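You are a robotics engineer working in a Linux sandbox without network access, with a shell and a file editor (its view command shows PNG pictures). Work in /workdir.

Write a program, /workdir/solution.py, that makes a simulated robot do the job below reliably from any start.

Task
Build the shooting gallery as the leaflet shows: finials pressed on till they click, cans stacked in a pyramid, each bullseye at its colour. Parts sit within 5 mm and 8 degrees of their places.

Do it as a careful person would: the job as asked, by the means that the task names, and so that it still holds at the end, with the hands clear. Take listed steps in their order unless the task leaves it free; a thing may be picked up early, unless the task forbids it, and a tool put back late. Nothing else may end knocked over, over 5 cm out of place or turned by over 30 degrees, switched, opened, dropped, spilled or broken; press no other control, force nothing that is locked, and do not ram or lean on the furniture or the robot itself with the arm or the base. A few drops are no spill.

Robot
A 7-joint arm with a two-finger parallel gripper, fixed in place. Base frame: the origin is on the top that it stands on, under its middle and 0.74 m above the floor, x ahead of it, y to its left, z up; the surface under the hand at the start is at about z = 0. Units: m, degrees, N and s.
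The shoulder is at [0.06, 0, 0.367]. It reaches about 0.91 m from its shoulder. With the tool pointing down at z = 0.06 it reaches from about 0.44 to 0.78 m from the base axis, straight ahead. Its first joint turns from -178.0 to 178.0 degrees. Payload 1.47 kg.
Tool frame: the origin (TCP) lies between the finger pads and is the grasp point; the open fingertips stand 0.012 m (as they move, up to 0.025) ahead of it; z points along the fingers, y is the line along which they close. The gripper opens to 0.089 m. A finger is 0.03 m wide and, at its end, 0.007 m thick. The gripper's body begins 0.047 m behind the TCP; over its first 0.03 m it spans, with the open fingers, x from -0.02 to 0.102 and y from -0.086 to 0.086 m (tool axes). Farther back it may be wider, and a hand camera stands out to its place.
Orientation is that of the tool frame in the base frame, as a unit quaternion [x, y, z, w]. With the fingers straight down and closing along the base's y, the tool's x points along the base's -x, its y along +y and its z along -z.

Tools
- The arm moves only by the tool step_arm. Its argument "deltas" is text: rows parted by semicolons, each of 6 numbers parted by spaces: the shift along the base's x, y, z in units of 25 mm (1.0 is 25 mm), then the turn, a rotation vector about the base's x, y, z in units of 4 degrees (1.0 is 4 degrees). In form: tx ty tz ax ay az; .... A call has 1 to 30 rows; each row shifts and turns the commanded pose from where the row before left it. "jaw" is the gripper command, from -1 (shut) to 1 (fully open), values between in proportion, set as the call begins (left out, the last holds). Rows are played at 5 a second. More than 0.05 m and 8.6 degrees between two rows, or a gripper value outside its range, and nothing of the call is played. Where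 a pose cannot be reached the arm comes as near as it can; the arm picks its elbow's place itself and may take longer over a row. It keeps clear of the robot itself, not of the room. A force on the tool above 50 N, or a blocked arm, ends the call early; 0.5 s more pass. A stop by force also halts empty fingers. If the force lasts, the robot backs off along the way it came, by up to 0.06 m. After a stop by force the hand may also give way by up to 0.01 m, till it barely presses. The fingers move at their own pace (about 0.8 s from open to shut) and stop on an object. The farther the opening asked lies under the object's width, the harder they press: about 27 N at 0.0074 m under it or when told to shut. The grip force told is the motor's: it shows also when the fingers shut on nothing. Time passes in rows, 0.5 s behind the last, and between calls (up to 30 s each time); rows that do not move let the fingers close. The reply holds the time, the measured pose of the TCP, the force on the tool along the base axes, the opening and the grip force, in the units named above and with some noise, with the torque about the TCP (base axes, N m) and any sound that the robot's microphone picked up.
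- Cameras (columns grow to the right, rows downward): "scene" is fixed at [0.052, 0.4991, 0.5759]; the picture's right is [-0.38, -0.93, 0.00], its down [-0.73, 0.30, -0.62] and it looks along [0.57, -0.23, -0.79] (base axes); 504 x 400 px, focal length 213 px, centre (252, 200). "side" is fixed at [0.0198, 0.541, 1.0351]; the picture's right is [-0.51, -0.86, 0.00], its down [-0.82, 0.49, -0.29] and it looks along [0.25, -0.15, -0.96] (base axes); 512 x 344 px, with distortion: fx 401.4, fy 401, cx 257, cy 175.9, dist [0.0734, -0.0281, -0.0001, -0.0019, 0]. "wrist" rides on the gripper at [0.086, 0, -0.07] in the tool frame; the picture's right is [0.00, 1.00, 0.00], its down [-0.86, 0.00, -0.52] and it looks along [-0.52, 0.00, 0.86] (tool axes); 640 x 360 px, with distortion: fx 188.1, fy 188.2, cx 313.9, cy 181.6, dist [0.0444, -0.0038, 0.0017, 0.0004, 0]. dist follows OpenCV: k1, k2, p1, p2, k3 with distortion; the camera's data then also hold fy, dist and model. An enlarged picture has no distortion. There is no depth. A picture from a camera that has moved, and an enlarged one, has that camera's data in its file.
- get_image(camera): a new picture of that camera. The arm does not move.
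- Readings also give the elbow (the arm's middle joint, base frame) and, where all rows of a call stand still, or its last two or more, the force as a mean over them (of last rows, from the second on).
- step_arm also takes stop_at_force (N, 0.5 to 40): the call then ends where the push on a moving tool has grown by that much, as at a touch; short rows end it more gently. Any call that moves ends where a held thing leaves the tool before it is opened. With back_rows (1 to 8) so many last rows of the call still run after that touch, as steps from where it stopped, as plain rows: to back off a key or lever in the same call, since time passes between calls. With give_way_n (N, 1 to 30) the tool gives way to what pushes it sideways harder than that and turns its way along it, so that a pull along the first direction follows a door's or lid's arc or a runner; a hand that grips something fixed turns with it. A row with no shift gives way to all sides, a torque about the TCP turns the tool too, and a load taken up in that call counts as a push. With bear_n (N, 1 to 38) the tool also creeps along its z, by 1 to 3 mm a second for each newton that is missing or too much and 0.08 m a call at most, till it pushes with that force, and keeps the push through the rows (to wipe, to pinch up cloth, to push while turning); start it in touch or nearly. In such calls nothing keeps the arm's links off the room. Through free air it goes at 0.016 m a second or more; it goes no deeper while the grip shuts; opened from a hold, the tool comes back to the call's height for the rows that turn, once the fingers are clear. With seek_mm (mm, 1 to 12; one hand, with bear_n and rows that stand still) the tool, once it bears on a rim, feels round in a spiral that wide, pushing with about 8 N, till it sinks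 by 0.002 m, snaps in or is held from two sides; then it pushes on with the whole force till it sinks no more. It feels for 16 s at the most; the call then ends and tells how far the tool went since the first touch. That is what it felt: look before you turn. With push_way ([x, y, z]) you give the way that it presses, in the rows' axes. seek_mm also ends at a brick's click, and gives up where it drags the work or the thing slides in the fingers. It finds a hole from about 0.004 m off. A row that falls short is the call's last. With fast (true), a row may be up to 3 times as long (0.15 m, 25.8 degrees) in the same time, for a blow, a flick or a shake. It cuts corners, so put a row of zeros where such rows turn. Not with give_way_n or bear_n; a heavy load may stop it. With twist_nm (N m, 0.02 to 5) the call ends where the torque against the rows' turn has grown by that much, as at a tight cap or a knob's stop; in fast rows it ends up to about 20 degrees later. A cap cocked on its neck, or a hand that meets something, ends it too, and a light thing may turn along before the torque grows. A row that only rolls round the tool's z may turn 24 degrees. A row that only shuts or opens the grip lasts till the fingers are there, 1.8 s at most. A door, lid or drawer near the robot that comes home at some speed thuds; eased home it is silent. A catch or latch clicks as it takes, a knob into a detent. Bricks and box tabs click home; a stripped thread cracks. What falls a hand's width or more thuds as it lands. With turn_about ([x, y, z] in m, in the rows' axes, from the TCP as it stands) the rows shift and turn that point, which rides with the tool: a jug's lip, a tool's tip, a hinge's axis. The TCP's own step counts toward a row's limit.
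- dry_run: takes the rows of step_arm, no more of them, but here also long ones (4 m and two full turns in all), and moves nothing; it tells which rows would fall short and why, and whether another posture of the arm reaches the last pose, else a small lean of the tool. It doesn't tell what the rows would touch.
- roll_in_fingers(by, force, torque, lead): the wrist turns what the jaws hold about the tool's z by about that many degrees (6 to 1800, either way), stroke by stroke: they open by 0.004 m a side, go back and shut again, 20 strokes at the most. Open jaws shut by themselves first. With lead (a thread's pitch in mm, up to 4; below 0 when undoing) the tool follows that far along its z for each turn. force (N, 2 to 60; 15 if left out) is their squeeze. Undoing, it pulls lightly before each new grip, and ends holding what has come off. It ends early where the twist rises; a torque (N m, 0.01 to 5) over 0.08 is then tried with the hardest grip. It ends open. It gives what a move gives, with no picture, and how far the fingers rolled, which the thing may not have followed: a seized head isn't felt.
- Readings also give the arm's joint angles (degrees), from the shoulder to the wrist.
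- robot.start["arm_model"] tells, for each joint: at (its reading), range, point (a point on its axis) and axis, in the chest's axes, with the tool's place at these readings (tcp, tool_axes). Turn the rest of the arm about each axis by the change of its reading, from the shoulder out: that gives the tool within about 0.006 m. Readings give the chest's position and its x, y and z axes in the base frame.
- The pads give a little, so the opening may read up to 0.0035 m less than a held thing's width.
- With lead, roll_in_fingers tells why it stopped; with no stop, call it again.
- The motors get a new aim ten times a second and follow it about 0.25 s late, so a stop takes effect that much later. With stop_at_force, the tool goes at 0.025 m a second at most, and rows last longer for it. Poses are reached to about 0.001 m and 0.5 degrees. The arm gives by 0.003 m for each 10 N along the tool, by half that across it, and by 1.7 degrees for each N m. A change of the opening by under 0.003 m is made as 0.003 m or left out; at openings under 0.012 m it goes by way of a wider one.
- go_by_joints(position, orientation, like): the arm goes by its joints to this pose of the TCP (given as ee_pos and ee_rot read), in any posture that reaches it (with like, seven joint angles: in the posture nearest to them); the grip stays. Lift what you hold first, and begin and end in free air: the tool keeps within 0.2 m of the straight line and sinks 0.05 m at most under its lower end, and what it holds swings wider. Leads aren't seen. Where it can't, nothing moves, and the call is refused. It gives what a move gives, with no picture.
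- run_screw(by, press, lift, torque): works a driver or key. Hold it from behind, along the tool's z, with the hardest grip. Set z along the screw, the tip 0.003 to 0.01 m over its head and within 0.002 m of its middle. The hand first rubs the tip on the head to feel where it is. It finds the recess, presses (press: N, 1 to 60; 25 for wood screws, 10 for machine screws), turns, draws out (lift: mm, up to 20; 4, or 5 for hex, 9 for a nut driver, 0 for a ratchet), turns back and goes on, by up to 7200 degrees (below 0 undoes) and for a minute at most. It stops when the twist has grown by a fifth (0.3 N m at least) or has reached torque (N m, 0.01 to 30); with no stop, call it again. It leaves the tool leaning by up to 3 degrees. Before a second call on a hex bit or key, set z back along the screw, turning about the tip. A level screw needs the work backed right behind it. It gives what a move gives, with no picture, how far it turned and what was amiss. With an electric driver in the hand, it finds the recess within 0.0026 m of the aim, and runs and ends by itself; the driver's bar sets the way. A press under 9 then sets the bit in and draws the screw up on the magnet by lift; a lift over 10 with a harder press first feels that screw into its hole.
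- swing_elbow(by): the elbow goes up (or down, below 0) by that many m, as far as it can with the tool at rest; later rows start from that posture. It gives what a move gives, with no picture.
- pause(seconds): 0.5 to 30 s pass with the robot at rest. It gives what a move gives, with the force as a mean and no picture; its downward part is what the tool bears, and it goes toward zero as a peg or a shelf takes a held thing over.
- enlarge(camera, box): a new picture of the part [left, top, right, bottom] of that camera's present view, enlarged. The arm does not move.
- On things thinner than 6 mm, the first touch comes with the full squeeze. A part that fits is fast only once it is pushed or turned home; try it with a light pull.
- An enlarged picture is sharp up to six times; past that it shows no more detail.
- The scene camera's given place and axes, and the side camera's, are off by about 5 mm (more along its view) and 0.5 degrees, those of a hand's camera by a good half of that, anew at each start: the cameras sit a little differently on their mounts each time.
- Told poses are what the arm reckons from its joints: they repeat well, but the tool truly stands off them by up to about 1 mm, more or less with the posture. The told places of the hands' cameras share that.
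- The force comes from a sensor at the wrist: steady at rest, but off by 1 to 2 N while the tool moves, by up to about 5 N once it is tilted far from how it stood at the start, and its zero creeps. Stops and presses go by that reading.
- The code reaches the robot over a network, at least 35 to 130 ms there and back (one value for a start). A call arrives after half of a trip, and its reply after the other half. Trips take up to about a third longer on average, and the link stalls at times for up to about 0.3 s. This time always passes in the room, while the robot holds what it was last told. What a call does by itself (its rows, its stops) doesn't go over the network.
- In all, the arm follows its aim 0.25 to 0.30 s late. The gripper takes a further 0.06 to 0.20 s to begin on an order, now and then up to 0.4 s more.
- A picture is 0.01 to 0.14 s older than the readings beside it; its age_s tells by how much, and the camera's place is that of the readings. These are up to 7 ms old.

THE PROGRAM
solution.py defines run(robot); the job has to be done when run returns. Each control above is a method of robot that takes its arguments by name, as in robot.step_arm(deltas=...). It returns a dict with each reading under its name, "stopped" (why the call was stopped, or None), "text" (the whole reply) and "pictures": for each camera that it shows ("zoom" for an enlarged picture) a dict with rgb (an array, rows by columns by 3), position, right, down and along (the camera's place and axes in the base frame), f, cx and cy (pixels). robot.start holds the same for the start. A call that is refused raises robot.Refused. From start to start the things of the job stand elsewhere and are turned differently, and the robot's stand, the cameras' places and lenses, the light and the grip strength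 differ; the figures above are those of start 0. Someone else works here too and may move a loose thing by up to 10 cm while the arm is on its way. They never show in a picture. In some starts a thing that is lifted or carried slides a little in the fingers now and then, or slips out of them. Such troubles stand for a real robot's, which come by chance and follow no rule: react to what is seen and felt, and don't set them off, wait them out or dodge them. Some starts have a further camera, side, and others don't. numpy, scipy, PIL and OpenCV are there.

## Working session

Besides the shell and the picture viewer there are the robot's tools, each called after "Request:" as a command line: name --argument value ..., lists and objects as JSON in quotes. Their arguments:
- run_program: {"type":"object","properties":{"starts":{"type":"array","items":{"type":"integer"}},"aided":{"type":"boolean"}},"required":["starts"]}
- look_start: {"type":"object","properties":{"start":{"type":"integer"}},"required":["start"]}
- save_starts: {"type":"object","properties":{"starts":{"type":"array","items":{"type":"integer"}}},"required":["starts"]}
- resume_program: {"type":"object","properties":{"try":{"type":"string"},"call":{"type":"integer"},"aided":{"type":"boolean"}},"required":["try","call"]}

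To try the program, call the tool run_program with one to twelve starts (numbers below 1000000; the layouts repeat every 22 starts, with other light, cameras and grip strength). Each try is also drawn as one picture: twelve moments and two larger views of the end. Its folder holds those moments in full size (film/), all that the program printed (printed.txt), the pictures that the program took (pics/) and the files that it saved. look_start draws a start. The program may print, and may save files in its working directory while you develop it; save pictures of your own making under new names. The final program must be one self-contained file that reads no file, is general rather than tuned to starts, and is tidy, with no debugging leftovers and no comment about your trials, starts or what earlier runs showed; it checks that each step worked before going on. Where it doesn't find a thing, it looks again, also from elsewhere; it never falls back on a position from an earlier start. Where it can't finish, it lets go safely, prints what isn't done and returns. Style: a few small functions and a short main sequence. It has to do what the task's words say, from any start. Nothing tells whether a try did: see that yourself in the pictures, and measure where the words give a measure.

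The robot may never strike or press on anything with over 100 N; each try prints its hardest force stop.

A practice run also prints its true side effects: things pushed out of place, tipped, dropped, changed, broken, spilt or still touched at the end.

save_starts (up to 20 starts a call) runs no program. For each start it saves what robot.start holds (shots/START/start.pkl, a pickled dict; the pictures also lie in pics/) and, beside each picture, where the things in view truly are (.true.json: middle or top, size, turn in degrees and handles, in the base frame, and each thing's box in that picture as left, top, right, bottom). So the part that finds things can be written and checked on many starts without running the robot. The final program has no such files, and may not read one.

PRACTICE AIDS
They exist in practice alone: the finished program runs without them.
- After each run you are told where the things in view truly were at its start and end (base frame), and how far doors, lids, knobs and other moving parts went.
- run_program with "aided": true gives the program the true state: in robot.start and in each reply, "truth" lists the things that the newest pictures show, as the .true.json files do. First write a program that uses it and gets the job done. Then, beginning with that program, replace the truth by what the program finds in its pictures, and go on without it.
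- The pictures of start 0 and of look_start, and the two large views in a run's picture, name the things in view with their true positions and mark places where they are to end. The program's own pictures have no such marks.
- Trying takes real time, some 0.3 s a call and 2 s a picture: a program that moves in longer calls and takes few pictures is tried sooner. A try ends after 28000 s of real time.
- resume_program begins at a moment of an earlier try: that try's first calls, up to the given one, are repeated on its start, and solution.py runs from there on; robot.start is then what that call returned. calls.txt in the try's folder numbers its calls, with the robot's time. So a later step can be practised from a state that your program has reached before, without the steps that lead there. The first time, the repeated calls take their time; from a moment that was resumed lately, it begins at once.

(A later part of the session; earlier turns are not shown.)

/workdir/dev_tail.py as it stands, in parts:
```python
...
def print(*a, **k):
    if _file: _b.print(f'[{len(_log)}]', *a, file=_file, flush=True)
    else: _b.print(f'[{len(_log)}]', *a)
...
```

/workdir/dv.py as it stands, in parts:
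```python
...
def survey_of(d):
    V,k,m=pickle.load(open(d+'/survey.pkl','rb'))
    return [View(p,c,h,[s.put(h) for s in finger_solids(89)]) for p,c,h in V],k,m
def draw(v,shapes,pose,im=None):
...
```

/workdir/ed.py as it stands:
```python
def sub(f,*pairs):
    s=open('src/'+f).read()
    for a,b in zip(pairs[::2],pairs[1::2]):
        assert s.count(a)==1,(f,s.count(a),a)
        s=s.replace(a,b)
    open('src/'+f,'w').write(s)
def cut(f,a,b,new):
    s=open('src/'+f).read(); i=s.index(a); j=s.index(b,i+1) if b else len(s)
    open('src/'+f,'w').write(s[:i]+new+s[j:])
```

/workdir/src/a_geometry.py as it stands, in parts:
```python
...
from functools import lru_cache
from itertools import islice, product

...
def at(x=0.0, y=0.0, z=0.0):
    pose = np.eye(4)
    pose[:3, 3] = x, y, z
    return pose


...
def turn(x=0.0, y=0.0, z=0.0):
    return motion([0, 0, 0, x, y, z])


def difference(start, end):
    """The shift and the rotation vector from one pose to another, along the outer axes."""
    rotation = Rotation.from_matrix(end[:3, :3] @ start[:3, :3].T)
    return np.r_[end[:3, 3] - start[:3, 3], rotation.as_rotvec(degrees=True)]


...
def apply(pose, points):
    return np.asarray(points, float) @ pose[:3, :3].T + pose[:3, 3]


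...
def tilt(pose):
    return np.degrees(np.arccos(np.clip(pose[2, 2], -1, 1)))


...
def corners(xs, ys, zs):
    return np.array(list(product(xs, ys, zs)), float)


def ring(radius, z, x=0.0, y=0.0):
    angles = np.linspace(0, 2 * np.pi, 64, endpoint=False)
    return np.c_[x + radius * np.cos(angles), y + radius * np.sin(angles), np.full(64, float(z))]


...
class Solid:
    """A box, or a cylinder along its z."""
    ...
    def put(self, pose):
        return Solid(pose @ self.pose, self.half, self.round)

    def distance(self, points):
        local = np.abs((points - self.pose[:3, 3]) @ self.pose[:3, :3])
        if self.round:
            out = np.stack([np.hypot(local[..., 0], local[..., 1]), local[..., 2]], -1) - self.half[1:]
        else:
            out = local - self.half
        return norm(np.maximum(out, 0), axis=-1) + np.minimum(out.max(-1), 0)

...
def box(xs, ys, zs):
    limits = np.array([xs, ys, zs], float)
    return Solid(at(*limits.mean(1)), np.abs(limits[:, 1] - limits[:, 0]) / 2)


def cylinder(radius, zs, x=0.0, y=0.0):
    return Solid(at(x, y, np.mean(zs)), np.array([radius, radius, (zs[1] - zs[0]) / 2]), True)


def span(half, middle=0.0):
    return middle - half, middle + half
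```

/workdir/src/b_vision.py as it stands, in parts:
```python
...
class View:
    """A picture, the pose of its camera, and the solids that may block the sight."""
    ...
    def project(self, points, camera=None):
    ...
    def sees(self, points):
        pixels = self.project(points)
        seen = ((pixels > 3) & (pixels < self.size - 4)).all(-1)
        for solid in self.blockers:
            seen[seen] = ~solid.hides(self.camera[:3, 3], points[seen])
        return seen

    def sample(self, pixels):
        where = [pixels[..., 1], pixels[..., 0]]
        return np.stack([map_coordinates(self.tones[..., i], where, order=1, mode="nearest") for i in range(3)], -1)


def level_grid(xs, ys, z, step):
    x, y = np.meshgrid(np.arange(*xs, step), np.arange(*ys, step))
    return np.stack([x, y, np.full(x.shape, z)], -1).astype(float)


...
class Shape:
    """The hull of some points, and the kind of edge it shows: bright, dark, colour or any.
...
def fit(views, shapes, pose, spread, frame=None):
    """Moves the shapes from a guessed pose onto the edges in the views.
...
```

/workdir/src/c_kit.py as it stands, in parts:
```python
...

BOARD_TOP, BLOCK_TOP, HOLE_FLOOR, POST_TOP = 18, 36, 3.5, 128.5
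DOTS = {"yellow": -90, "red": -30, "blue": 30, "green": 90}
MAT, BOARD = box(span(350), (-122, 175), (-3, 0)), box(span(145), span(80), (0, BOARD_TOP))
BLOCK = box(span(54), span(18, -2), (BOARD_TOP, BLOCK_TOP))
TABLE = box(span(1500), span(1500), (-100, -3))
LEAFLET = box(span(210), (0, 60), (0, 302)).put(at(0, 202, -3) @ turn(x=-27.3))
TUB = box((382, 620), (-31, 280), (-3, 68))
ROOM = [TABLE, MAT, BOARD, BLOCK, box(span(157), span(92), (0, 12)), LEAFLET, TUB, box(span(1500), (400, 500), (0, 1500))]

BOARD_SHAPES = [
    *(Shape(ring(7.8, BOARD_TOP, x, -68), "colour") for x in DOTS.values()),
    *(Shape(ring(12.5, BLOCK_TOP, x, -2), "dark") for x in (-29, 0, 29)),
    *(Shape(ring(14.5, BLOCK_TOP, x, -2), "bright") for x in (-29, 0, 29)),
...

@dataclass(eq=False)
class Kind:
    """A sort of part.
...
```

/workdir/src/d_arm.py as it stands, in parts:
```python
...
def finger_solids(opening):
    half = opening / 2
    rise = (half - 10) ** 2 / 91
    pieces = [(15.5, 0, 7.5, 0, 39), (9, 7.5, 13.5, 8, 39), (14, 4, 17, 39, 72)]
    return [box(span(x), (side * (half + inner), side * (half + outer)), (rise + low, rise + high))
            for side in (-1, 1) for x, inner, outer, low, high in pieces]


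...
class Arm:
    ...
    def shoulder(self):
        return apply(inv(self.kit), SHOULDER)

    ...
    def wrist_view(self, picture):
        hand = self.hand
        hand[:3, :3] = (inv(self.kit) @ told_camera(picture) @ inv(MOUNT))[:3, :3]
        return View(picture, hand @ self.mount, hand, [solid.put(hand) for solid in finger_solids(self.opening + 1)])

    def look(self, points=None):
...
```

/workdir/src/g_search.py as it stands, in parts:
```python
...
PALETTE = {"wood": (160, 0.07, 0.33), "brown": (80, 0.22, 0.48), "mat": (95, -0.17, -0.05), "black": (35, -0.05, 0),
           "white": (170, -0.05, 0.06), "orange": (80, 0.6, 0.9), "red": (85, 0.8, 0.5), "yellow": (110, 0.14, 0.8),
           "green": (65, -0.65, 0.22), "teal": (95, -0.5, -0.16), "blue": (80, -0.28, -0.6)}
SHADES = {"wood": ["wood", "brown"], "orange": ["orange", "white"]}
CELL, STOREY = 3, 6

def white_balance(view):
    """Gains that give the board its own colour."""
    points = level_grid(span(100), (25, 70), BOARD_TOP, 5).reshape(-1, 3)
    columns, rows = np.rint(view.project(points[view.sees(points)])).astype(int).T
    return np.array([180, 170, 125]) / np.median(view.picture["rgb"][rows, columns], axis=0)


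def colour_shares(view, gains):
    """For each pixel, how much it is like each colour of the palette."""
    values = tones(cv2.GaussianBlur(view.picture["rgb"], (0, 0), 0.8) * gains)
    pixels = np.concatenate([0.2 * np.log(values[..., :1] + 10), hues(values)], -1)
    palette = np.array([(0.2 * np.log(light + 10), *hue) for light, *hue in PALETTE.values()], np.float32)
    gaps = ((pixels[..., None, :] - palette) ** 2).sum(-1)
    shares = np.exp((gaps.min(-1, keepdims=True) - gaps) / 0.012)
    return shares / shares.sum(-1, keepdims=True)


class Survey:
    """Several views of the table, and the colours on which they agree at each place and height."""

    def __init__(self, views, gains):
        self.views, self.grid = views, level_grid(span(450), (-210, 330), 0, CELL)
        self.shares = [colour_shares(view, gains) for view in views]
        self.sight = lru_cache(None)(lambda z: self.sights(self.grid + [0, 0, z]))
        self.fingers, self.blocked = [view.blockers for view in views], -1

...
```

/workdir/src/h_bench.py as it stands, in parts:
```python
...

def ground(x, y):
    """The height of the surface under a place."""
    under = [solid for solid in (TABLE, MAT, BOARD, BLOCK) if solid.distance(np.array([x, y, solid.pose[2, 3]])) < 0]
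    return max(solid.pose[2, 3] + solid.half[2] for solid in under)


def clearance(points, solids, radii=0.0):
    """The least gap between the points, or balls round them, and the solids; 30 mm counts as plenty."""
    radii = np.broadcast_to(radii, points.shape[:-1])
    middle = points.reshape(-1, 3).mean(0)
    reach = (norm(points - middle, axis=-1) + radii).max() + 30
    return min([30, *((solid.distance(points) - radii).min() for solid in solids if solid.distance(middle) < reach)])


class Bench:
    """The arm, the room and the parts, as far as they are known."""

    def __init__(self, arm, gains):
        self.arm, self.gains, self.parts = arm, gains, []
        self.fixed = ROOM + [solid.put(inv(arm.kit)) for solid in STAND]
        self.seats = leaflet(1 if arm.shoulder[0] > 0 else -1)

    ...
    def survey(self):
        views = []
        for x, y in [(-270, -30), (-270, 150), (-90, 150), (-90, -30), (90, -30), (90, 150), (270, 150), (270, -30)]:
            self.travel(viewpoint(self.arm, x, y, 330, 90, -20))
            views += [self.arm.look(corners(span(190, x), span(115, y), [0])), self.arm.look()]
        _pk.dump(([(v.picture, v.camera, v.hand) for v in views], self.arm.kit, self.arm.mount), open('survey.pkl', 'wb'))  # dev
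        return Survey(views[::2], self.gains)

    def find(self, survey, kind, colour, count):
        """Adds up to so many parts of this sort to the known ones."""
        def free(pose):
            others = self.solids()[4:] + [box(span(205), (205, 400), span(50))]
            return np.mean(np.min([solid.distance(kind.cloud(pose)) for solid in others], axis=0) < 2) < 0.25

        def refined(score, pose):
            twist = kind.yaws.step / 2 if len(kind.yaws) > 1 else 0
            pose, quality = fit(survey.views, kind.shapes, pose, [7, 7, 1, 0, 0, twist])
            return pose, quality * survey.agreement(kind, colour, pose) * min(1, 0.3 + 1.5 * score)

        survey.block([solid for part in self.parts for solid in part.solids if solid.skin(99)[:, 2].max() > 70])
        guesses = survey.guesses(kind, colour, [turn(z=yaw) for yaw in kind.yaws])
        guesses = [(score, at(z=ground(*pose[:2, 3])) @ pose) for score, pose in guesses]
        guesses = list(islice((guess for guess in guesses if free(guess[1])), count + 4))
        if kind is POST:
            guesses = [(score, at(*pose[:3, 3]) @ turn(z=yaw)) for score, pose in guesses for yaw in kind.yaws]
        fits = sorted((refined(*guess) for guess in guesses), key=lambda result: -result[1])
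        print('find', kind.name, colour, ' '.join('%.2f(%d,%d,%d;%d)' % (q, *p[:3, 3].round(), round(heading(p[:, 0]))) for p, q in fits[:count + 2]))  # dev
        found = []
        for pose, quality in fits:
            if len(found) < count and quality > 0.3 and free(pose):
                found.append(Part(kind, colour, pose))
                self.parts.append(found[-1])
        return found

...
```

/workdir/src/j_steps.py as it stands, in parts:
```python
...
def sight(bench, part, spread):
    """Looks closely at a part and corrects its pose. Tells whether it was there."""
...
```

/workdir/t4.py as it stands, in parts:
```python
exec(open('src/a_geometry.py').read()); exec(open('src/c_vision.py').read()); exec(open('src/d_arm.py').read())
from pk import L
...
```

View /workdir/v/a.png

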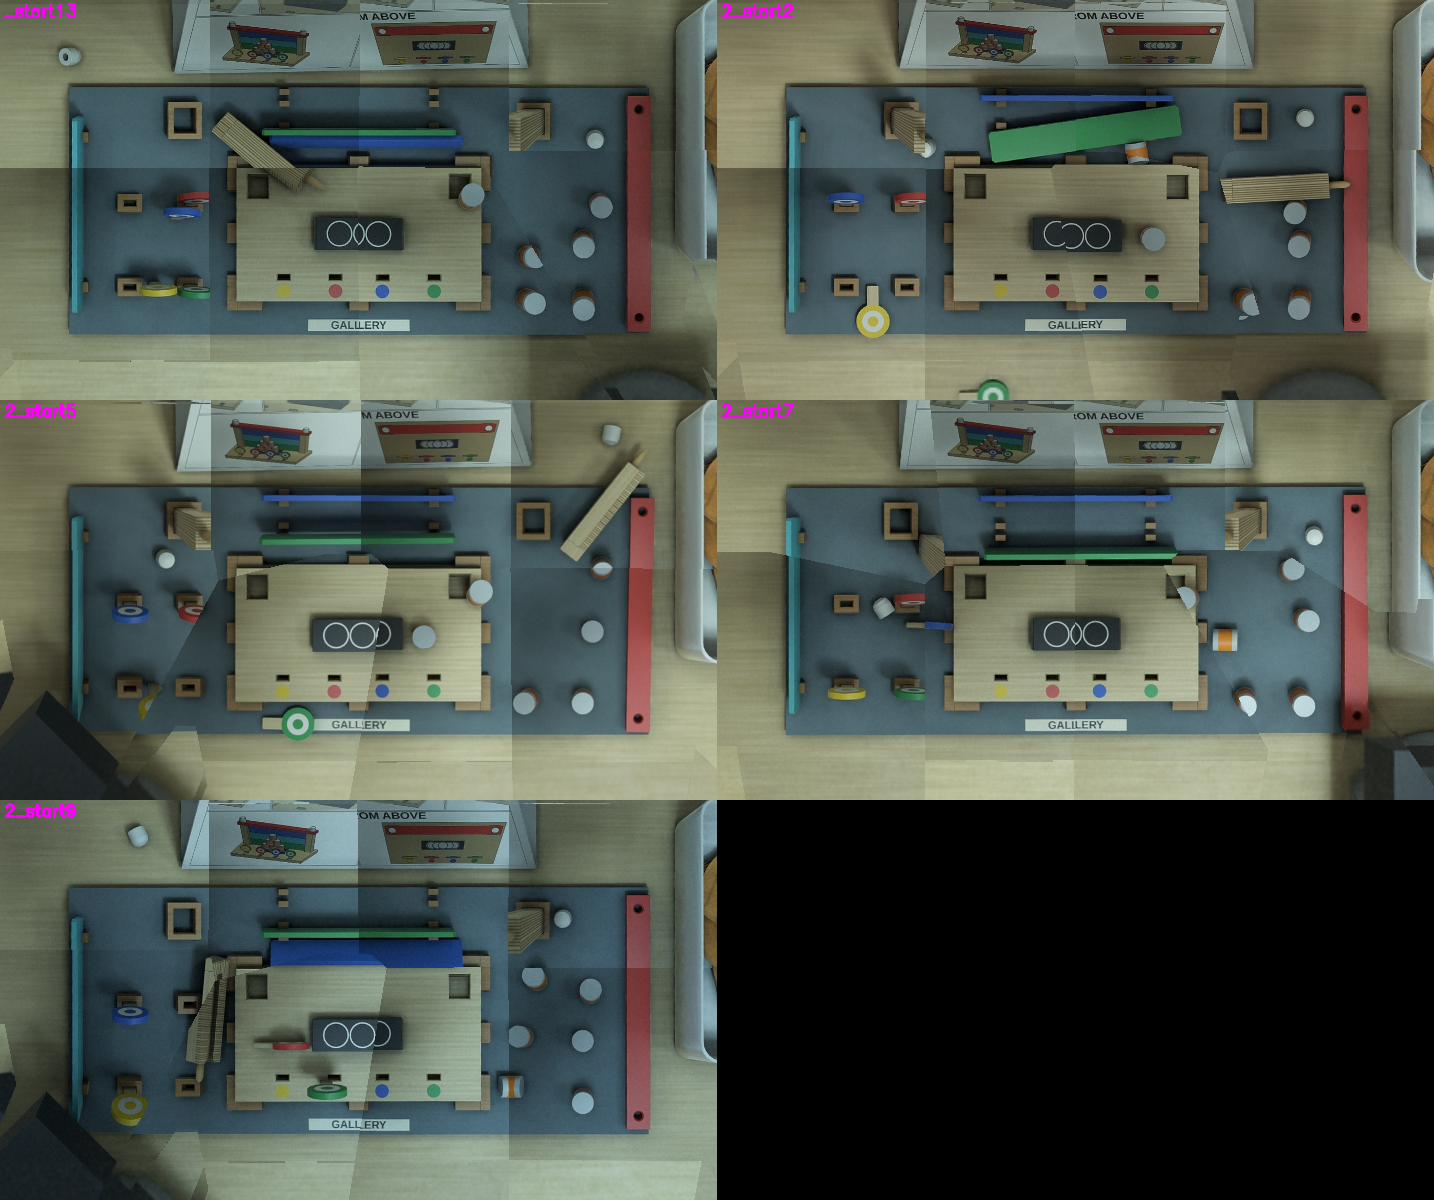

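```bash
cd /workdir; cp -r src src_v1; python3 - <<'E'
from ed import *
cut('c_kit.py','@dataclass(eq=False)\nclass Kind:',None,'''def ground(points):
    """The height of the surface under each point."""
    tops = [np.where((np.abs(points[..., :2] - solid.pose[:2, 3]) < solid.half[:2]).all(-1),
                     solid.pose[2, 3] + solid.half[2], -3) for solid in (MAT, BOARD, BLOCK)]
    return np.max(tops, axis=0)


@dataclass(eq=False)
class Rest:
    """A way in which a part stands or lies on a level surface.

    pose:   the part's pose over the origin
    yaws:   the headings at which it is searched for
    shapes: the outlines that it shows
    grips:  poses of the fingertips over the origin, each with a cost
    """
    pose: np.ndarray
    yaws: range
    shapes: list
    grips: list


@dataclass(eq=False)
class Kind:
    """A sort of part.

    turns:  motions that leave it looking the same
    rests:  how it may stand or lie, upright first
    holder: what keeps it upright on the mat at first
    rolls:  by how much the jaws may be askew as they close on it
    """
    name: str
    solids: list
    turns: list
    rests: list
    holder: list = ()
    rolls: tuple = (0,)

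    def __post_init__(self):
        self.skin = np.concatenate([solid.skin(6) for solid in self.solids])

    def cloud(self, pose):
        return apply(pose, self.skin)

    def rest(self, pose):
        return min(self.rests, key=lambda rest: tilt(pose @ inv(rest.pose)))

    def stance(self, pose):
        """The frame of the surface on which it would rest in this pose."""
        return pose @ inv(self.rest(pose).pose)

    def alike(self, pose):
        """The poses that look the same and have the same side up."""
        return [pose @ turned for turned in self.turns if tilt(pose @ turned @ inv(self.rest(pose).pose)) < 50
                and tilt(self.rest(pose).pose @ turned @ inv(self.rest(pose).pose)) < 1]

    def width(self, grip):
        """How far apart the jaws are when they hold it."""
        solid, axis = self.solids[0], np.abs(grip[:3, 1] @ self.solids[0].pose[:3, :3])
        return 2 * solid.half[axis.argmax()]


@dataclass(eq=False)
class Part:
    """A part, and other poses that it may have instead."""
    kind: Kind
    colour: str
    pose: np.ndarray
    rivals: list = ()

    @property
    def solids(self):
        return [solid.put(self.pose) for solid in self.kind.solids]


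def grips(height, leans, offsets=(0,), yaws=(0,), cost=0.0):
    """Hand poses with the pads' lowest corner at this height, leaning and shifted toward the camera."""
    return [(turn(z=yaw) @ at(offset, 0, height + PAD * abs(np.sin(np.radians(lean)))) @ turn(y=lean),
             cost + abs(lean) / 40 + abs(offset) / 60) for lean, offset, yaw in product(leans, offsets, yaws)]


def tipping_grips(height, x, z, leans=range(30, 61, 5)):
    """Hand poses that lean toward +x, so as to tip a part up. The edge of the fingertips passes through (x, z)."""
    return [(at(x + (z - height) / np.tan(np.radians(lean)), 0, height) @ turn(y=lean) @ at(-PAD) @ turn(z=yaw),
             1 + abs(lean - 45) / 40) for lean, yaw in product(leans, (0, 180))]


def yaw_turns(step, flips=()):
    return [flip @ turn(z=yaw) for flip in (np.eye(4), *flips) for yaw in range(0, 360, step)]


def upside_down(height):
    return at(z=height) @ turn(x=180)


def lying(radius, middle, roll=0):
    """The pose of a part that lies with its top toward +x."""
    return at(-middle, 0, radius) @ turn(y=90) @ turn(z=roll)


def near_side(points, eye):
    return (points[:, :2] * (eye[:2] - points[:, :2])).sum(1) > 0


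def face_ring(radius, y):
    return apply(at(z=43) @ turn(x=90), ring(radius, -y))


UPRIGHT, ANY_WAY = np.eye(4), (0, 180)

POST_SHAPES = [
    Shape(corners(span(12), span(14), [0, 125]), "any"),
    Shape(corners(span(12), span(14), [125]), "any",
          lambda points, eye: (eye[2] > 130) & ((points[:, 0] < 4) | (np.abs(points[:, 1]) > 7))),
    Shape(np.r_[ring(4.2, 125, -4), ring(4.2, 145, -4), ring(2.2, 149, -4)], "any"),
    Shape(corners([12], span(3.5), [0, 118]), "dark", lambda points, eye: (eye[0] > 30) & (points[:, 2] < 115))]
POST = Kind("post", [box(span(12), span(14), (0, 125)), cylinder(4.2, (125, 149), -4)], [UPRIGHT], [
    Rest(UPRIGHT, range(0, 360, 45), POST_SHAPES, grips(100, range(-30, 31, 10), yaws=(0, 90, 180, 270))),
    *(Rest(lying(radius, 62, roll), range(0, 360, 6), POST_SHAPES,
           tipping_grips(4, 25, 12) + tipping_grips(4, 5, 12) + grips(6, (-20, 0, 20), (-30, 0, 30), ANY_WAY))
      for radius, roll in ((12, 0), (14, 90), (12, 180), (14, 270)))],
    [box(span(20), span(22), (0, 12))])

SLAT_SHAPES = [Shape(np.r_[corners(span(114.5), span(3), [2, 34]), corners(span(112.5), span(3), [0, 36])], "colour")]
SLAT = Kind("slat", [box(span(114.5), span(3), (0, 36))], yaw_turns(180, [upside_down(36)]), [
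    Rest(UPRIGHT, range(0, 180, 2), SLAT_SHAPES, grips(16, range(-20, 21, 5), (20, 30))
         + grips(16, range(-20, 21, 5), (-70, -55, -35, 50, 70), cost=0.7)),
    Rest(at(0, 18, 3) @ turn(x=90), range(0, 180, 3), SLAT_SHAPES, grips(1, [0], (-60, -30, 0, 30, 60)))],
    [box(span(6, x), span(11), (0, 12)) for x in (-85, 85)], (0, *range(-9, 0), *range(1, 10)))

BEAM = Kind("beam", [box(span(140), span(14), (0, 12))], yaw_turns(180), [
    Rest(UPRIGHT, range(0, 180, 3),
         [Shape(corners(span(140), span(14), [0, 12]), "colour"), *(Shape(ring(6.5, 12, x), "dark") for x in (-124, 124))],
         grips(2.5, range(-15, 16, 5), (-90, -80, -70, 35, 50, 70, 80, 90)))], rolls=(0, -3, 3, -6, 6))

FINIAL_OUTLINE = Shape(np.r_[ring(10.5, 0), ring(10.5, 12), ring(9, 18)], "any")
FINIAL = Kind("finial", [cylinder(10.5, (0, 18))], yaw_turns(10), [
    Rest(UPRIGHT, range(1), [Shape(ring(9, 18), "bright"), FINIAL_OUTLINE],
         grips(3, range(-35, 36, 5), (-6, 0, 6)) + grips(6, range(-20, 21, 10), (-6, 0, 6), cost=0.5)),
    Rest(lying(10.5, 9), range(0, 360, 45), [FINIAL_OUTLINE],
         tipping_grips(1.5, -4, 10.5) + grips(2, range(-30, 31, 10), (-5, 0, 5), ANY_WAY)),
    Rest(upside_down(18), range(1), [Shape(ring(10.5, 0), "bright"), Shape(ring(5, 0), "dark"), FINIAL_OUTLINE],
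         tipping_grips(1.5, 0, 9) + grips(4, range(-30, 31, 10)))])

CAN_BAND = [Shape(ring(12.5, z), "colour", near_side) for z in (6, 22)]
CAN = Kind("can", [cylinder(12.5, (0, 28))], yaw_turns(10, [upside_down(28)]), [
    Rest(UPRIGHT, range(1), [Shape(ring(12, 28), "bright"), *CAN_BAND], grips(3.5, range(-40, 41, 5), (-6, 0, 3, 6))),
    Rest(lying(12.5, 14), range(0, 180, 30), [Shape(np.r_[ring(12.5, 0), ring(12.5, 28)], "any"), *CAN_BAND],
         tipping_grips(2, -3, 12.5) + grips(3, range(-30, 31, 10), (-6, 0, 6)))])

BULLSEYE_SHAPES = [
    Shape(np.r_[face_ring(20, -3), face_ring(20, 3)], "colour", lambda points, _: points[:, 2] > 26),
    Shape(corners(span(7), span(3), [0, 24]), "any", lambda points, _: points[:, 2] < 21)]
BULLSEYE = Kind(
    "bullseye", [cylinder(20, span(3)).put(at(z=43) @ turn(x=90)), box(span(7), span(3), (0, 25))], yaw_turns(180), [
        Rest(UPRIGHT, range(0, 180, 15), BULLSEYE_SHAPES, grips(42, range(-30, 31, 10))),
        Rest(lying(3, 43, 90), range(0, 360, 30), BULLSEYE_SHAPES, tipping_grips(1, -2.5, 3.5) + grips(1, [0], yaws=ANY_WAY)),
        Rest(at(z=20) @ turn(y=72) @ at(z=-43), range(0, 360, 15), BULLSEYE_SHAPES, tipping_grips(8, 0, 16, range(20, 56, 5)))],
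    [box(span(15), span(11), (0, 12))], (0, -4, 4, -7, 7, -10, 10))


@dataclass(eq=False)
class Seat:
    """A place for a part.

    depth:  how far it is let down into its guides
    push:   the force that brings it home, in N
    shapes: outlines to aim by
    """
    kind: Kind
    colour: str
    pose: np.ndarray
    depth: float = 0
    push: float = 3
    shapes: list = ()
    part: Part = None


def hole(x, y, half_x, half_y):
    """The two rims of a chamfered hole in the board."""
    return [Shape(corners(span(half_x + grow, x), span(half_y + grow, y), [BOARD_TOP - 1.2 + grow]), "any")
            for grow in (0, 1.2)]


def peg(x):
    tip = ring(2.2, POST_TOP + 24, x, 54)
    return [Shape(np.r_[ring(4.2, POST_TOP + 12, x, 54), ring(4.2, POST_TOP + 20, x, 54), tip], "any"), Shape(tip, "any")]


def leaflet(side, dots):
    """The seats in the leaflet's order. Each row of cans begins at this side, 1 for right and -1 for left."""
    slats, rows = zip(("green", "teal", "blue"), BOARD_TOP + 36 * np.arange(3)), [(29, 0, -29), (14.5, -14.5), (0,)]
    return [
        *(Seat(POST, "wood", at(x, 54, HOLE_FLOOR) @ turn(z=yaw), BOARD_TOP - HOLE_FLOOR, 10, hole(x, 54, 12.2, 14.2))
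          for x, yaw in ((-120, 0), (120, 180))),
        *(Seat(SLAT, colour, at(0, 54, z), POST_TOP - z, 5) for colour, z in slats),
        Seat(BEAM, "red", at(0, 54, POST_TOP), 24, 6),
        *(Seat(FINIAL, "white", at(x, 54, POST_TOP + 12), 12, 16, peg(x)) for x in (-124, 124)),
        *(Seat(CAN, "orange", at(side * x, -2, BLOCK_TOP + 28 * row)) for row, xs in enumerate(rows) for x in xs),
        *(Seat(BULLSEYE, colour, at(x, -52, HOLE_FLOOR), BOARD_TOP - HOLE_FLOOR, 6, [*hole(x, -52, 7.3, 3.3), dot(x)])
          for colour, x in zip(dots, DOTS))]


''')
sub('c_kit.py','''DOTS = {"yellow": -90, "red": -30, "blue": 30, "green": 90}
''','''DOTS = (-90, -30, 30, 90)
''','''BOARD_SHAPES = [
    *(Shape(ring(7.8, BOARD_TOP, x, -68), "colour") for x in DOTS.values()),
''','''
def dot(x):
    return Shape(ring(7.8, BOARD_TOP, x, -68), "colour")


BOARD_SHAPES = [
    *map(dot, DOTS),
''','''        return [pose @ turned for turned in self.turns if tilt(pose @ turned @ inv(self.rest(pose).pose)) < 50
                and tilt(self.rest(pose).pose @ turned @ inv(self.rest(pose).pose)) < 1]
''','''        level = self.rest(pose).pose
        return [pose @ turned for turned in self.turns if tilt(level @ turned @ inv(level)) < 1]
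''','''BOARD_TOP, BLOCK_TOP, HOLE_FLOOR, POST_TOP = 18, 36, 3.5, 128.5
''','''BOARD_TOP, BLOCK_TOP, HOLE_FLOOR, POST_TOP = 18, 36, 3.5, 128.5
PAD = 15.5
''')
cut('g_search.py','class Survey:',None,'''def dot_colours(view, gains):
    """The colours of the dots on the board, from left to right."""
    columns, rows = np.rint(view.project(corners(DOTS, [-68], [BOARD_TOP]))).astype(int).T
    shares = dict(zip(PALETTE, colour_shares(view, gains)[rows, columns].T))
    return max(permutations(("yellow", "red", "blue", "green")),
               key=lambda order: sum(np.log(shares[colour][place] + 1e-9) for place, colour in enumerate(order)))


class Survey:
    """Several views of the table, and the colours on which they agree at each place and height."""

    def __init__(self, views, gains):
        self.views, self.grid = views, level_grid(span(480), (-270, 360), 0, CELL)
        self.grid[..., 2] = ground(self.grid)
        self.shares = [colour_shares(view, gains) for view in views]
        self.sight = lru_cache(None)(lambda z: self.sights(self.grid + [0, 0, z]))
        self.own, self.blocked = [view.blockers for view in views], -1

    def block(self, solids):
        """Takes into account that these solids hide what is behind them."""
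        if len(solids) != self.blocked:
            for view, own in zip(self.views, self.own):
                view.blockers = [*own, *solids]
            self.blocked = len(solids)
            self.sight.cache_clear()

    def sights(self, points):
        """For each view, how well it sees the points, and at which pixels."""
        found = []
        for view in self.views:
            rays = view.camera[:3, 3] - points
            weight = view.sees(points) * (rays[..., 2] / norm(rays, axis=-1)) ** 3 * min(1, view.picture["f"] / 400)
            pixels = np.rint(view.project(points).clip(0, view.size - 1))
            found.append((weight.astype(np.float32), pixels.astype(np.int16)))
        return found

    def likeness(self, colour, sights):
        """Near 1 where all views show the colour, and about 0.1 where none does."""
        shades = [list(PALETTE).index(name) for name in SHADES.get(colour, [colour])]
        logs = sum(weight * np.log(0.1 + 0.9 * sum(shares[pixels[..., 1], pixels[..., 0], shade] for shade in shades))
                   for shares, (weight, pixels) in zip(self.shares, sights))
        return np.exp((logs - 0.05) / (sum(weight for weight, _ in sights) + 0.02)).astype(np.float32)

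    def filling(self, solid, layer):
        """For each cell, how well a colour fills the solid and ends round it, if it is put there."""
        skin = solid.skin(20)
        xs, ys = (np.arange(-reach, reach + 1) * CELL for reach in np.abs(skin[:, :2]).max(0) // CELL + 4)
        zs = range(int(skin[:, 2].min() + 1 + STOREY) // STOREY * STOREY - 1, int(skin[:, 2].max()) + 1, STOREY)
        gap = solid.distance(corners(xs, ys, zs)).reshape(len(xs), len(ys), -1).T
        inside, around = gap < -0.5, (gap > 3) & (gap < 10)
        kernels = inside / inside.sum() - around / around.sum()
        return sum(cv2.filter2D(layer(z), -1, kernel) for z, kernel in zip(zs, kernels))

    def guesses(self, kind, colour):
        """Yields the poses that such a part could have at one place after another, the likeliest place first."""
        layer = lru_cache(None)(lambda z: self.likeness(colour, self.sight(z)))
        scores = {rest: np.array([self.filling(kind.solids[0].put(turn(z=yaw) @ rest.pose), layer) for yaw in rest.yaws])
                  for rest in kind.rests}
        best = np.max([score.max(0) for score in scores.values()], axis=0)
        peaks = np.argwhere((best == maximum_filter(best, 7)) & (best > 0.12))
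        for peak in sorted(map(tuple, peaks), key=lambda peak: -best[peak]):
            near, poses = tuple(slice(max(index - 3, 0), index + 4) for index in peak), []
            for rest, score in scores.items():
                cells = score[(slice(None), *near)].reshape(len(score), -1)
                top = cells.max(1)
                distinct = top == maximum_filter(top, 1 + 2 * (25 // rest.yaws.step), mode="wrap")
                poses += [at(*self.grid[near].reshape(-1, 3)[cells[i].argmax()]) @ turn(z=rest.yaws[i]) @ rest.pose
                          for i in np.flatnonzero(distinct & (top > 0.7 * best[peak]))]
            print('   peak', round(float(best[peak]), 2), self.grid[peak], len(poses)) if VERBOSE else 0  # dev
            yield poses

    def refine(self, kind, colour, pose, propped=False):
        """The pose fitted to the close views, and how well its edges and its colour bear it out."""
        rest, cloud = kind.rest(pose), kind.cloud(pose)[::7]
        views = [view for view in self.views if view.picture["f"] > 300 and view.sees(cloud).mean() > 0.15]
        twist = rest.yaws.step / 2 if len(rest.yaws) > 1 else 0
        spread = [7, 7, 8, 14, 8, twist + 2] if propped else [7, 7, 0.7, 0, 0, twist]
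        for share in (1, 0.5):
            pose, quality = fit(views, rest.shapes, pose, share * np.array(spread), pose @ inv(rest.pose))
            if quality < 0.25:
                break
        core = Solid(pose @ kind.solids[0].pose, kind.solids[0].half - 1.5, kind.solids[0].round)
        return quality * min(1.0, 1.6 * self.likeness(colour, self.sights(core.skin(4))).mean()), pose

    def identify(self, kind, colour, poses):
        """Fits of the part in these poses, lying level or else propped up on something, the best first."""
        fits = sorted((self.refine(kind, colour, pose) for pose in poses), key=lambda result: -result[0])
        if 0.1 < fits[0][0] < 0.65:
            for _, pose in fits[:8]:
                merit, pose = self.refine(kind, colour, at(z=5) @ pose, True)
                fits.append((merit - 0.1, pose))
        return sorted(fits, key=lambda result: -result[0])


VERBOSE = False  # dev
''')
sub('a_geometry.py','import islice, product','import islice, permutations, product')
cut('h_bench.py','def ground(x, y):','def clearance','')
sub('h_bench.py','def __init__(self, arm, gains):\n        self.arm, self.gains, self.parts = arm, gains, []','def __init__(self, arm, board_view):\n        self.arm, self.gains, self.parts = arm, white_balance(board_view), []',
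'leaflet(1 if arm.shoulder[0] > 0 else -1)','leaflet(1 if arm.shoulder[0] > 0 else -1, dot_colours(board_view, self.gains))',"Survey(views[::2], self.gains)","Survey(views, self.gains)")
cut('h_bench.py','    def find(self',None,'''    def room_for(self, kind, pose):
        """Whether such a part could have this pose, given what is known to be there."""
        others = self.solids()[4:] + [box(span(205), (205, 400), span(50))]
        return np.mean(np.min([solid.distance(kind.cloud(pose)) for solid in others], axis=0) < 1) < 0.25

    def find(self, survey, kind, colour, count):
        """Adds up to so many parts of this sort to the known ones."""
        survey.block([LEAFLET, TUB] + [solid for solid in self.solids()[len(ROOM):] if solid.skin(99)[:, 2].max() > 70])
        guesses = ([pose for pose in poses if self.room_for(kind, pose)] for poses in survey.guesses(kind, colour))
        goal, doubtful = len(self.parts) + count, []

        def accept(fits, least):
            merit, pose = fits[0]
            if merit > least and len(self.parts) < goal and self.room_for(kind, pose):
                self.parts.append(Part(kind, colour, pose, [other for worth, other in fits[1:] if worth > 0.6 * merit]))
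                print('find', kind.name, colour, '%.2f' % merit, 'rest', kind.rests.index(kind.rest(pose)), difference(np.eye(4), kind.stance(pose)).round(), ' '.join('%d:%.2f' % (kind.rests.index(kind.rest(p)), q) for q, p in fits[1:4]))  # dev

        for poses in islice(filter(None, guesses), count + 8):
            doubtful.append(survey.identify(kind, colour, poses))
            print('      ', ' '.join('%d:%.2f' % (kind.rests.index(kind.rest(p)), q) for q, p in doubtful[-1][:8])) if VERBOSE else 0  # dev
            accept(doubtful[-1], 0.6)
            if len(self.parts) == goal:
                return
        for fits in sorted(doubtful, key=lambda fits: -fits[0][0]):
            accept(fits, 0.3)

    def take_stock(self):
        """Forgets where the loose parts were and finds them anew, the large ones first."""
        survey = self.survey()
        self.parts = [seat.part for seat in self.seats if seat.part]
        sorts = [(seat.kind, seat.colour) for seat in self.seats if not seat.part]
        for kind, colour in sorted(set(sorts), key=lambda sort: (-norm(sort[0].solids[0].half), sort[1])):
            self.find(survey, kind, colour, sorts.count((kind, colour)))


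''')
sub('d_arm.py','''        return View(picture, hand @ self.mount, hand, [solid.put(hand) for solid in finger_solids(self.opening + 1)])
''','''        palm = box((-20, 27), span(self.opening / 2 + 45), (70, 165))
        return View(picture, hand @ self.mount, hand, [solid.put(hand) for solid in (*finger_solids(self.opening + 1), palm)])
''')
E
sed -i 's/\[s.put(h) for s in finger_solids(89)\]/[s.put(h) for s in (*finger_solids(89),box((-20,27),span(89),(70,165)))]/' dv.py
cat > t5.py <<'E'
from dv import *
import dv
class A: pass
dv.VERBOSE='-v' in sys.argv
for d in sys.argv[1:]:
    if d[0]=='-': continue
    f=d if d.endswith('.pkl') else d+'/survey.pkl'
    V,k,m=survey_of(f); t=time.time(); print(d)
    a=A(); a.kit=k; a.shoulder=[1]; b=Bench(a,V[7]); print([s.colour for s in b.seats[-4:]]); b.survey=lambda: Survey(V,b.gains); b.take_stock(); print(len(b.parts),round(time.time()-t))
E
sed -i "s|V,k,m=pickle.load(open(d+'/survey.pkl','rb'))|V,k,m=pickle.load(open(d if d.endswith('.pkl') else d+'/survey.pkl','rb'))|" dv.py
export OMP_NUM_THREADS=1 OPENBLAS_NUM_THREADS=1; (python3 t5.py runs/012_start9/survey0.pkl > v/1.txt 2>&1 & python3 t5.py runs/012_start2 > v/2.txt 2>&1; wait); cat v/1.txt v/2.txt
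```

```text
runs/012_start9/survey0.pkl
['yellow', 'red', 'blue', 'green']
find beam red 0.88 rest 0 [335.  24.  -1.   0.  -0.  90.] 
find slat blue 0.72 rest 0 [ -0. 161.  -0.  -0.   0.   0.] 
find slat green 0.83 rest 0 [ -0. 122.   0.   0.   0.  -0.] 
find slat teal 0.79 rest 0 [-333.   27.   13.   -0.   -3.   90.] 0:0.51
find post wood 0.62 rest 1 [368.  74.  -7. -12. -12.  89.] 4:0.61 4:0.59 2:0.58
find post wood 0.61 rest 4 [144. 189. -40.   5.   2.   0.] 2:0.58 1:0.51 2:0.50
find bullseye blue 0.59 rest 0 [-275.   35.    1.   -0.   -0.    0.] 0:0.56
find bullseye green 0.76 rest 0 [-203.  -65.    0.   -0.    0.   -1.] 
find bullseye red 0.69 rest 0 [-203.   35.    1.   -0.    0.    0.] 
find bullseye yellow 0.62 rest 0 [-275.  -65.    1.    0.    0.    0.] 0:0.60
find can orange 0.94 rest 0 [269. -80.   0.   0.  -0.  -0.] 1:0.34 1:0.32 1:0.31
find can orange 0.96 rest 0 [269. -10.   0.  -0.  -0.  -0.] 1:0.30 1:0.30 1:0.30
find can orange 0.91 rest 0 [278.  48.   0.  -0.  -0.  -0.] 1:0.28 1:0.26 1:0.24
find can orange 0.91 rest 0 [203. -80.   0.  -0.  -0.  -0.] 1:0.29 1:0.29 1:0.29
find can orange 0.84 rest 0 [213.  64.   0.  -0.  -0.   0.] 1:0.28 1:0.26 1:0.24
find can orange 0.83 rest 0 [203. -10.   0.  -0.  -0.  -0.] 1:0.30 1:0.30 1:0.28
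find finial white 0.86 rest 1 [-263.  237.  -12.    1.   -5.  -64.] 1:0.86 1:0.71 1:0.71
find finial white 0.57 rest 1 [  50. -118.   -7.  -14.   15.   88.] 1:0.56 1:0.51 1:0.49
18 62
runs/012_start2
['yellow', 'red', 'blue', 'green']
find beam red 0.84 rest 0 [336.  25.   0.  -0.   0.  90.] 
find slat blue 0.67 rest 0 [  1. 161.  -0.   0.  -0.  -0.] 
find slat green 0.70 rest 1 [ 11. 121.  16.   2.   2.   8.] 1:0.44
find slat teal 0.57 rest 0 [-335.   25.    1.   -0.   -0.   90.] 0:0.54
find post wood 0.88 rest 1 [241.  54.   0.  -0.  -0.   3.] 3:0.79 3:0.78 1:0.75
find post wood 0.61 rest 4 [-140.  189.  -34.  -21.   -7.  178.] 2:0.61 4:0.53 4:0.46
find bullseye blue 0.64 rest 0 [-273.   35.    1.   -1.   -3.   -0.] 0:0.62
find bullseye green 0.30 rest 1 [  99.  132.   -0.   -0.    0. -100.] 1:0.29 1:0.29 1:0.27
find bullseye red 0.73 rest 0 [-203.   35.    0.   -0.   -0.   -0.] 
find bullseye yellow 0.66 rest 1 [-243. -107.    0.    0.   -0.  -90.] 1:0.55 1:0.51 1:0.50
find can orange 0.93 rest 0 [89. -5. 18. -0. -0. -0.] 1:0.38 1:0.29 1:0.28
find can orange 0.77 rest 0 [264.  27.   0.  -0.  -0.  -0.] 1:0.31 1:0.31 1:0.31
find can orange 0.89 rest 0 [269. -10.   0.  -0.  -0.  -0.] 1:0.40 1:0.36 1:0.28
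find can orange 0.93 rest 0 [269. -80.   0.  -0.  -0.  -0.] 1:0.31 1:0.31 1:0.30
find can orange 0.91 rest 0 [203. -80.   0.  -0.  -0.  -0.] 1:0.37 1:0.36 1:0.31
find can orange 0.36 rest 1 [   1. -105.    0.    0.   -0.   -0.] 1:0.33 1:0.32 1:0.30
find finial white 0.88 rest 0 [275. 138.  -0.   0.  -0.  -0.] 1:0.69 1:0.67 2:0.65
find finial white 0.71 rest 0 [-180.  102.    0.    0.    0.   -0.] 1:0.51 1:0.47 1:0.46
18 84
```

```bash
cd /workdir; python3 - <<'E'
from ed import *
sub('c_kit.py','''ROOM = [TABLE, MAT, BOARD, BLOCK, box(span(157), span(92), (0, 12)), LEAFLET, TUB, box(span(1500), (400, 500), (0, 1500))]
''','''SURROUND, LABEL = box(span(157), span(92), (0, 12)), box(span(53), span(9, -107), span(0.1))
ROOM = [TABLE, MAT, BOARD, BLOCK, SURROUND, LEAFLET, TUB, box(span(1500), (400, 500), (0, 1500))]
''')
sub('b_vision.py','''    def sample(self, pixels):''','''    def mask(self, solid):
        """The pixels that a solid covers."""
        hull = cv2.convexHull(np.rint(self.project(solid.skin(60))).astype(np.int32))
        return cv2.fillConvexPoly(np.zeros(self.size[::-1], np.uint8), hull, 1) > 0

    def sample(self, pixels):''')
sub('g_search.py','''    """For each pixel, how much it is like each colour of the palette."""''','''    """For each colour of the palette, how much each pixel is like it.

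    Wood and white count for less where the background has that colour anyway.
    """''','''    return shares / shares.sum(-1, keepdims=True)
''','''    shares = dict(zip(PALETTE, np.moveaxis(shares / shares.sum(-1, keepdims=True), -1, 0)))
    shares["wood"] = (shares["wood"] + shares["brown"]) * np.where(view.mask(MAT) & ~view.mask(SURROUND), 1, 0.35)
    shares["white"] = shares["white"] * np.where(view.mask(LABEL), 0.35, 1)
    shares["orange"] = shares["orange"] + shares["white"]
    return shares
''','''SHADES = {"wood": ["wood", "brown"], "orange": ["orange", "white"]}
''','','''    shares = dict(zip(PALETTE, colour_shares(view, gains)[rows, columns].T))
''','''    shares = colour_shares(view, gains)
''','''key=lambda order: sum(np.log(shares[colour][place] + 1e-9) for place, colour in enumerate(order)))''',
'''key=lambda order: sum(shares[colour][row, column] ** 0.2 for colour, row, column in zip(order, rows, columns)))''',
'''        shades = [list(PALETTE).index(name) for name in SHADES.get(colour, [colour])]
        logs = sum(weight * np.log(0.1 + 0.9 * sum(shares[pixels[..., 1], pixels[..., 0], shade] for shade in shades))
''','''        logs = sum(weight * np.log(0.1 + 0.9 * shares[colour][pixels[..., 1], pixels[..., 0]])
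''','''        return quality * min(1.0,''','''        print('          q %.2f a %.2f' % (quality, self.likeness(colour, self.sights(core.skin(4))).mean()), difference(np.eye(4), pose).round()) if VERBOSE > 1 else 0  # dev
        return quality * min(1.0,''','if 0.1 < fits[0][0] < 0.65:','if False:')
E
sed -i "s/^dv.VERBOSE=.*/dv.VERBOSE=sys.argv.count('-v')/" t5.py
export OMP_NUM_THREADS=1 OPENBLAS_NUM_THREADS=1; (python3 t5.py -v -v runs/012_start9/survey0.pkl > v/1.txt 2>&1 & python3 t5.py -v runs/012_start13 > v/2.txt 2>&1; wait); grep -v "^          q" v/1.txt | cut -c1-120 | head -70; grep -B8 "find slat teal" v/1.txt;  grep -E "find|^1" v/2.txt
```

```text
runs/012_start9/survey0.pkl
['yellow', 'red', 'blue', 'green']
   peak 0.8 [336.  24.   0.] 1
       0:0.88
find beam red 0.88 rest 0 [335.  24.  -1.   0.  -0.  90.] 
   peak 0.86 [  0. 162.   0.] 1
       0:0.72
find slat blue 0.72 rest 0 [ -0. 161.  -0.  -0.   0.   0.] 
   peak 0.85 [  0. 120.   0.] 1
       0:0.83
find slat green 0.83 rest 0 [ -0. 122.   0.   0.   0.  -0.] 
   peak 0.61 [-336.   24.    0.] 1
       0:0.51
   peak 0.2 [  0. 126.   0.] 1
find slat teal 0.51 rest 0 [-336.   25.   -1.   -0.   -0.   90.] 
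   peak 0.45 [-219.  135.    0.] 8
       0:0.82 0:0.82 0:0.82 0:0.71 0:0.44 0:0.41 0:0.40 0:0.38
find post wood 0.82 rest 0 [-210.  135.   -0.   -0.   -0.   -0.] 0:0.82 0:0.82 0:0.71
   peak 0.42 [216. 132.   0.] 8
       0:0.80 0:0.80 0:0.46 0:0.45 0:0.42 0:0.40 0:0.36 0:0.36
find post wood 0.80 rest 0 [ 210.  135.   -0.   -0.    0. -180.] 0:0.80 0:0.46 0:0.45
   peak 0.78 [-96. 162.   0.] 3
   peak 0.78 [ 96. 162.   0.] 3
   peak 0.74 [-72. 162.   0.] 3
   peak 0.74 [ 69. 162.   0.] 3
   peak 0.44 [-276.   33.    0.] 1
       0:0.59
   peak 0.18 [-84. 228.  -3.] 1
   peak 0.12 [ 30. -63.  18.] 6
       2:0.11 2:0.08 2:0.07 2:0.07 2:0.05 2:0.03
find bullseye blue 0.59 rest 0 [-275.   35.    1.   -0.   -0.    0.] 
   peak 0.79 [-96. 120.   0.] 3
   peak 0.78 [ 96. 120.   0.] 3
   peak 0.76 [-69. 120.   0.] 3
   peak 0.76 [ 66. 120.   0.] 3
   peak 0.75 [ -6. 120.   0.] 3
   peak 0.42 [-204.  -69.    0.] 1
       0:0.76
find bullseye green 0.76 rest 0 [-203.  -65.    0.   -0.    0.   -1.] 
   peak 0.55 [336. 147.   0.] 12
   peak 0.51 [336. -96.   0.] 14
       2:0.35
   peak 0.45 [336. 123.   0.] 13
   peak 0.44 [336.  81.   0.] 12
   peak 0.44 [336. -75.   0.] 14
   peak 0.43 [-201.   33.    0.] 1
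       0:0.69
find bullseye red 0.69 rest 0 [-203.   35.    1.   -0.    0.    0.] 
   peak 0.37 [-276.  -66.    0.] 1
       0:0.62
find bullseye yellow 0.62 rest 0 [-275.  -65.    1.    0.    0.    0.] 
   peak 0.63 [270. -84.   0.] 7
       0:0.94 1:0.34 1:0.32 1:0.31 1:0.29 1:0.29 1:0.28
find can orange 0.94 rest 0 [269. -80.   0.   0.  -0.  -0.] 1:0.34 1:0.32 1:0.31
   peak 0.63 [246. 135.   0.] 7
       1:0.39 1:0.37 1:0.31 0:0.30 1:0.26 1:0.26 1:0.23
   peak 0.61 [270. -12.   0.] 7
       0:0.96 1:0.30 1:0.30 1:0.30 1:0.30 1:0.30 1:0.26
find can orange 0.96 rest 0 [269. -10.   0.  -0.  -0.  -0.] 1:0.30 1:0.30 1:0.30
   peak 0.59 [279.  48.   0.] 7
       0:0.91 1:0.28 1:0.26 1:0.24 1:0.23 1:0.22 1:0.21
find can orange 0.91 rest 0 [278.  48.   0.  -0.  -0.  -0.] 1:0.28 1:0.26 1:0.24
   peak 0.59 [204. -84.   0.] 7
       0:0.91 1:0.29 1:0.29 1:0.29 1:0.29 1:0.26 1:0.21
find can orange 0.91 rest 0 [203. -80.   0.  -0.  -0.  -0.] 1:0.29 1:0.29 1:0.29
   peak 0.58 [-264.  237.   -3.] 7
       1:0.18 1:0.17 1:0.17 0:0.16 1:0.16 1:0.15 1:0.15
   peak 0.57 [213.  63.   0.] 7
       0:0.84 1:0.28 1:0.26 1:0.24 1:0.23 1:0.23 1:0.16
find can orange 0.84 rest 0 [213.  64.   0.  -0.  -0.   0.] 1:0.28 1:0.26 1:0.24
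   peak 0.85 [  0. 120.   0.] 1
          q 0.83 a 0.81 [ -0. 122.   0.   0.   0.  -0.]
       0:0.83
find slat green 0.83 rest 0 [ -0. 122.   0.   0.   0.  -0.] 
   peak 0.61 [-336.   24.    0.] 1
          q 0.51 a 0.93 [-336.   25.   -1.   -0.   -0.   90.]
       0:0.51
   peak 0.2 [  0. 126.   0.] 1
find slat teal 0.51 rest 0 [-336.   25.   -1.   -0.   -0.   90.] 
find beam red 0.88 rest 0 [336.  23.  -1.  -0.  -0.  90.] 
find slat blue 0.48 rest 0 [ 10. 112.   0.  -0.  -0.  -0.] 
find slat green 0.46 rest 0 [  0. 124.  -0.  -0.   0.  -0.] 
find slat teal 0.51 rest 0 [-335.   25.    1.   -0.   -0.   90.] 1:0.31
find post wood 0.81 rest 0 [ 210.  135.    0.    0.    0. -180.] 0:0.81 0:0.69 0:0.43
find post wood 0.43 rest 3 [-111.   98.    1.    0.   -0.  145.] 4:0.39 4:0.38 2:0.37
find bullseye blue 0.80 rest 0 [-219.   20.    0.   -0.   -0.   -3.] 
find bullseye green 0.79 rest 0 [-203.  -65.    0.   -0.   -0.   -0.] 
find bullseye red 0.68 rest 0 [-203.   35.    0.   -0.    0.   -0.] 
find bullseye yellow 0.75 rest 0 [-244.  -63.    0.   -0.    0.    2.] 2:0.33 2:0.32
find can orange 0.87 rest 0 [290.  35.   0.  -0.  -0.  -0.] 1:0.32 1:0.28 1:0.26
find can orange 0.91 rest 0 [131.  39.  19.  -0.   0.   0.] 1:0.31 1:0.30 1:0.29
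find can orange 0.84 rest 0 [269. -10.   1.  -0.  -0.   0.] 1:0.27 1:0.26 1:0.25
find can orange 0.85 rest 0 [204. -28.   1.  -0.  -0.   0.] 1:0.29 1:0.29 1:0.26
find can orange 0.86 rest 0 [203. -80.   1.  -0.  -0.   0.] 1:0.32 1:0.32 1:0.31
find can orange 0.85 rest 0 [269. -80.   1.  -0.  -0.   0.] 1:0.34 1:0.34 1:0.29
find finial white 0.94 rest 0 [284. 112.   0.  -0.   0.   0.] 1:0.76 2:0.74 1:0.71
find finial white 0.87 rest 1 [-348.  212.   -3.    0.    0.    5.] 1:0.87 1:0.83 1:0.78
18 72
```

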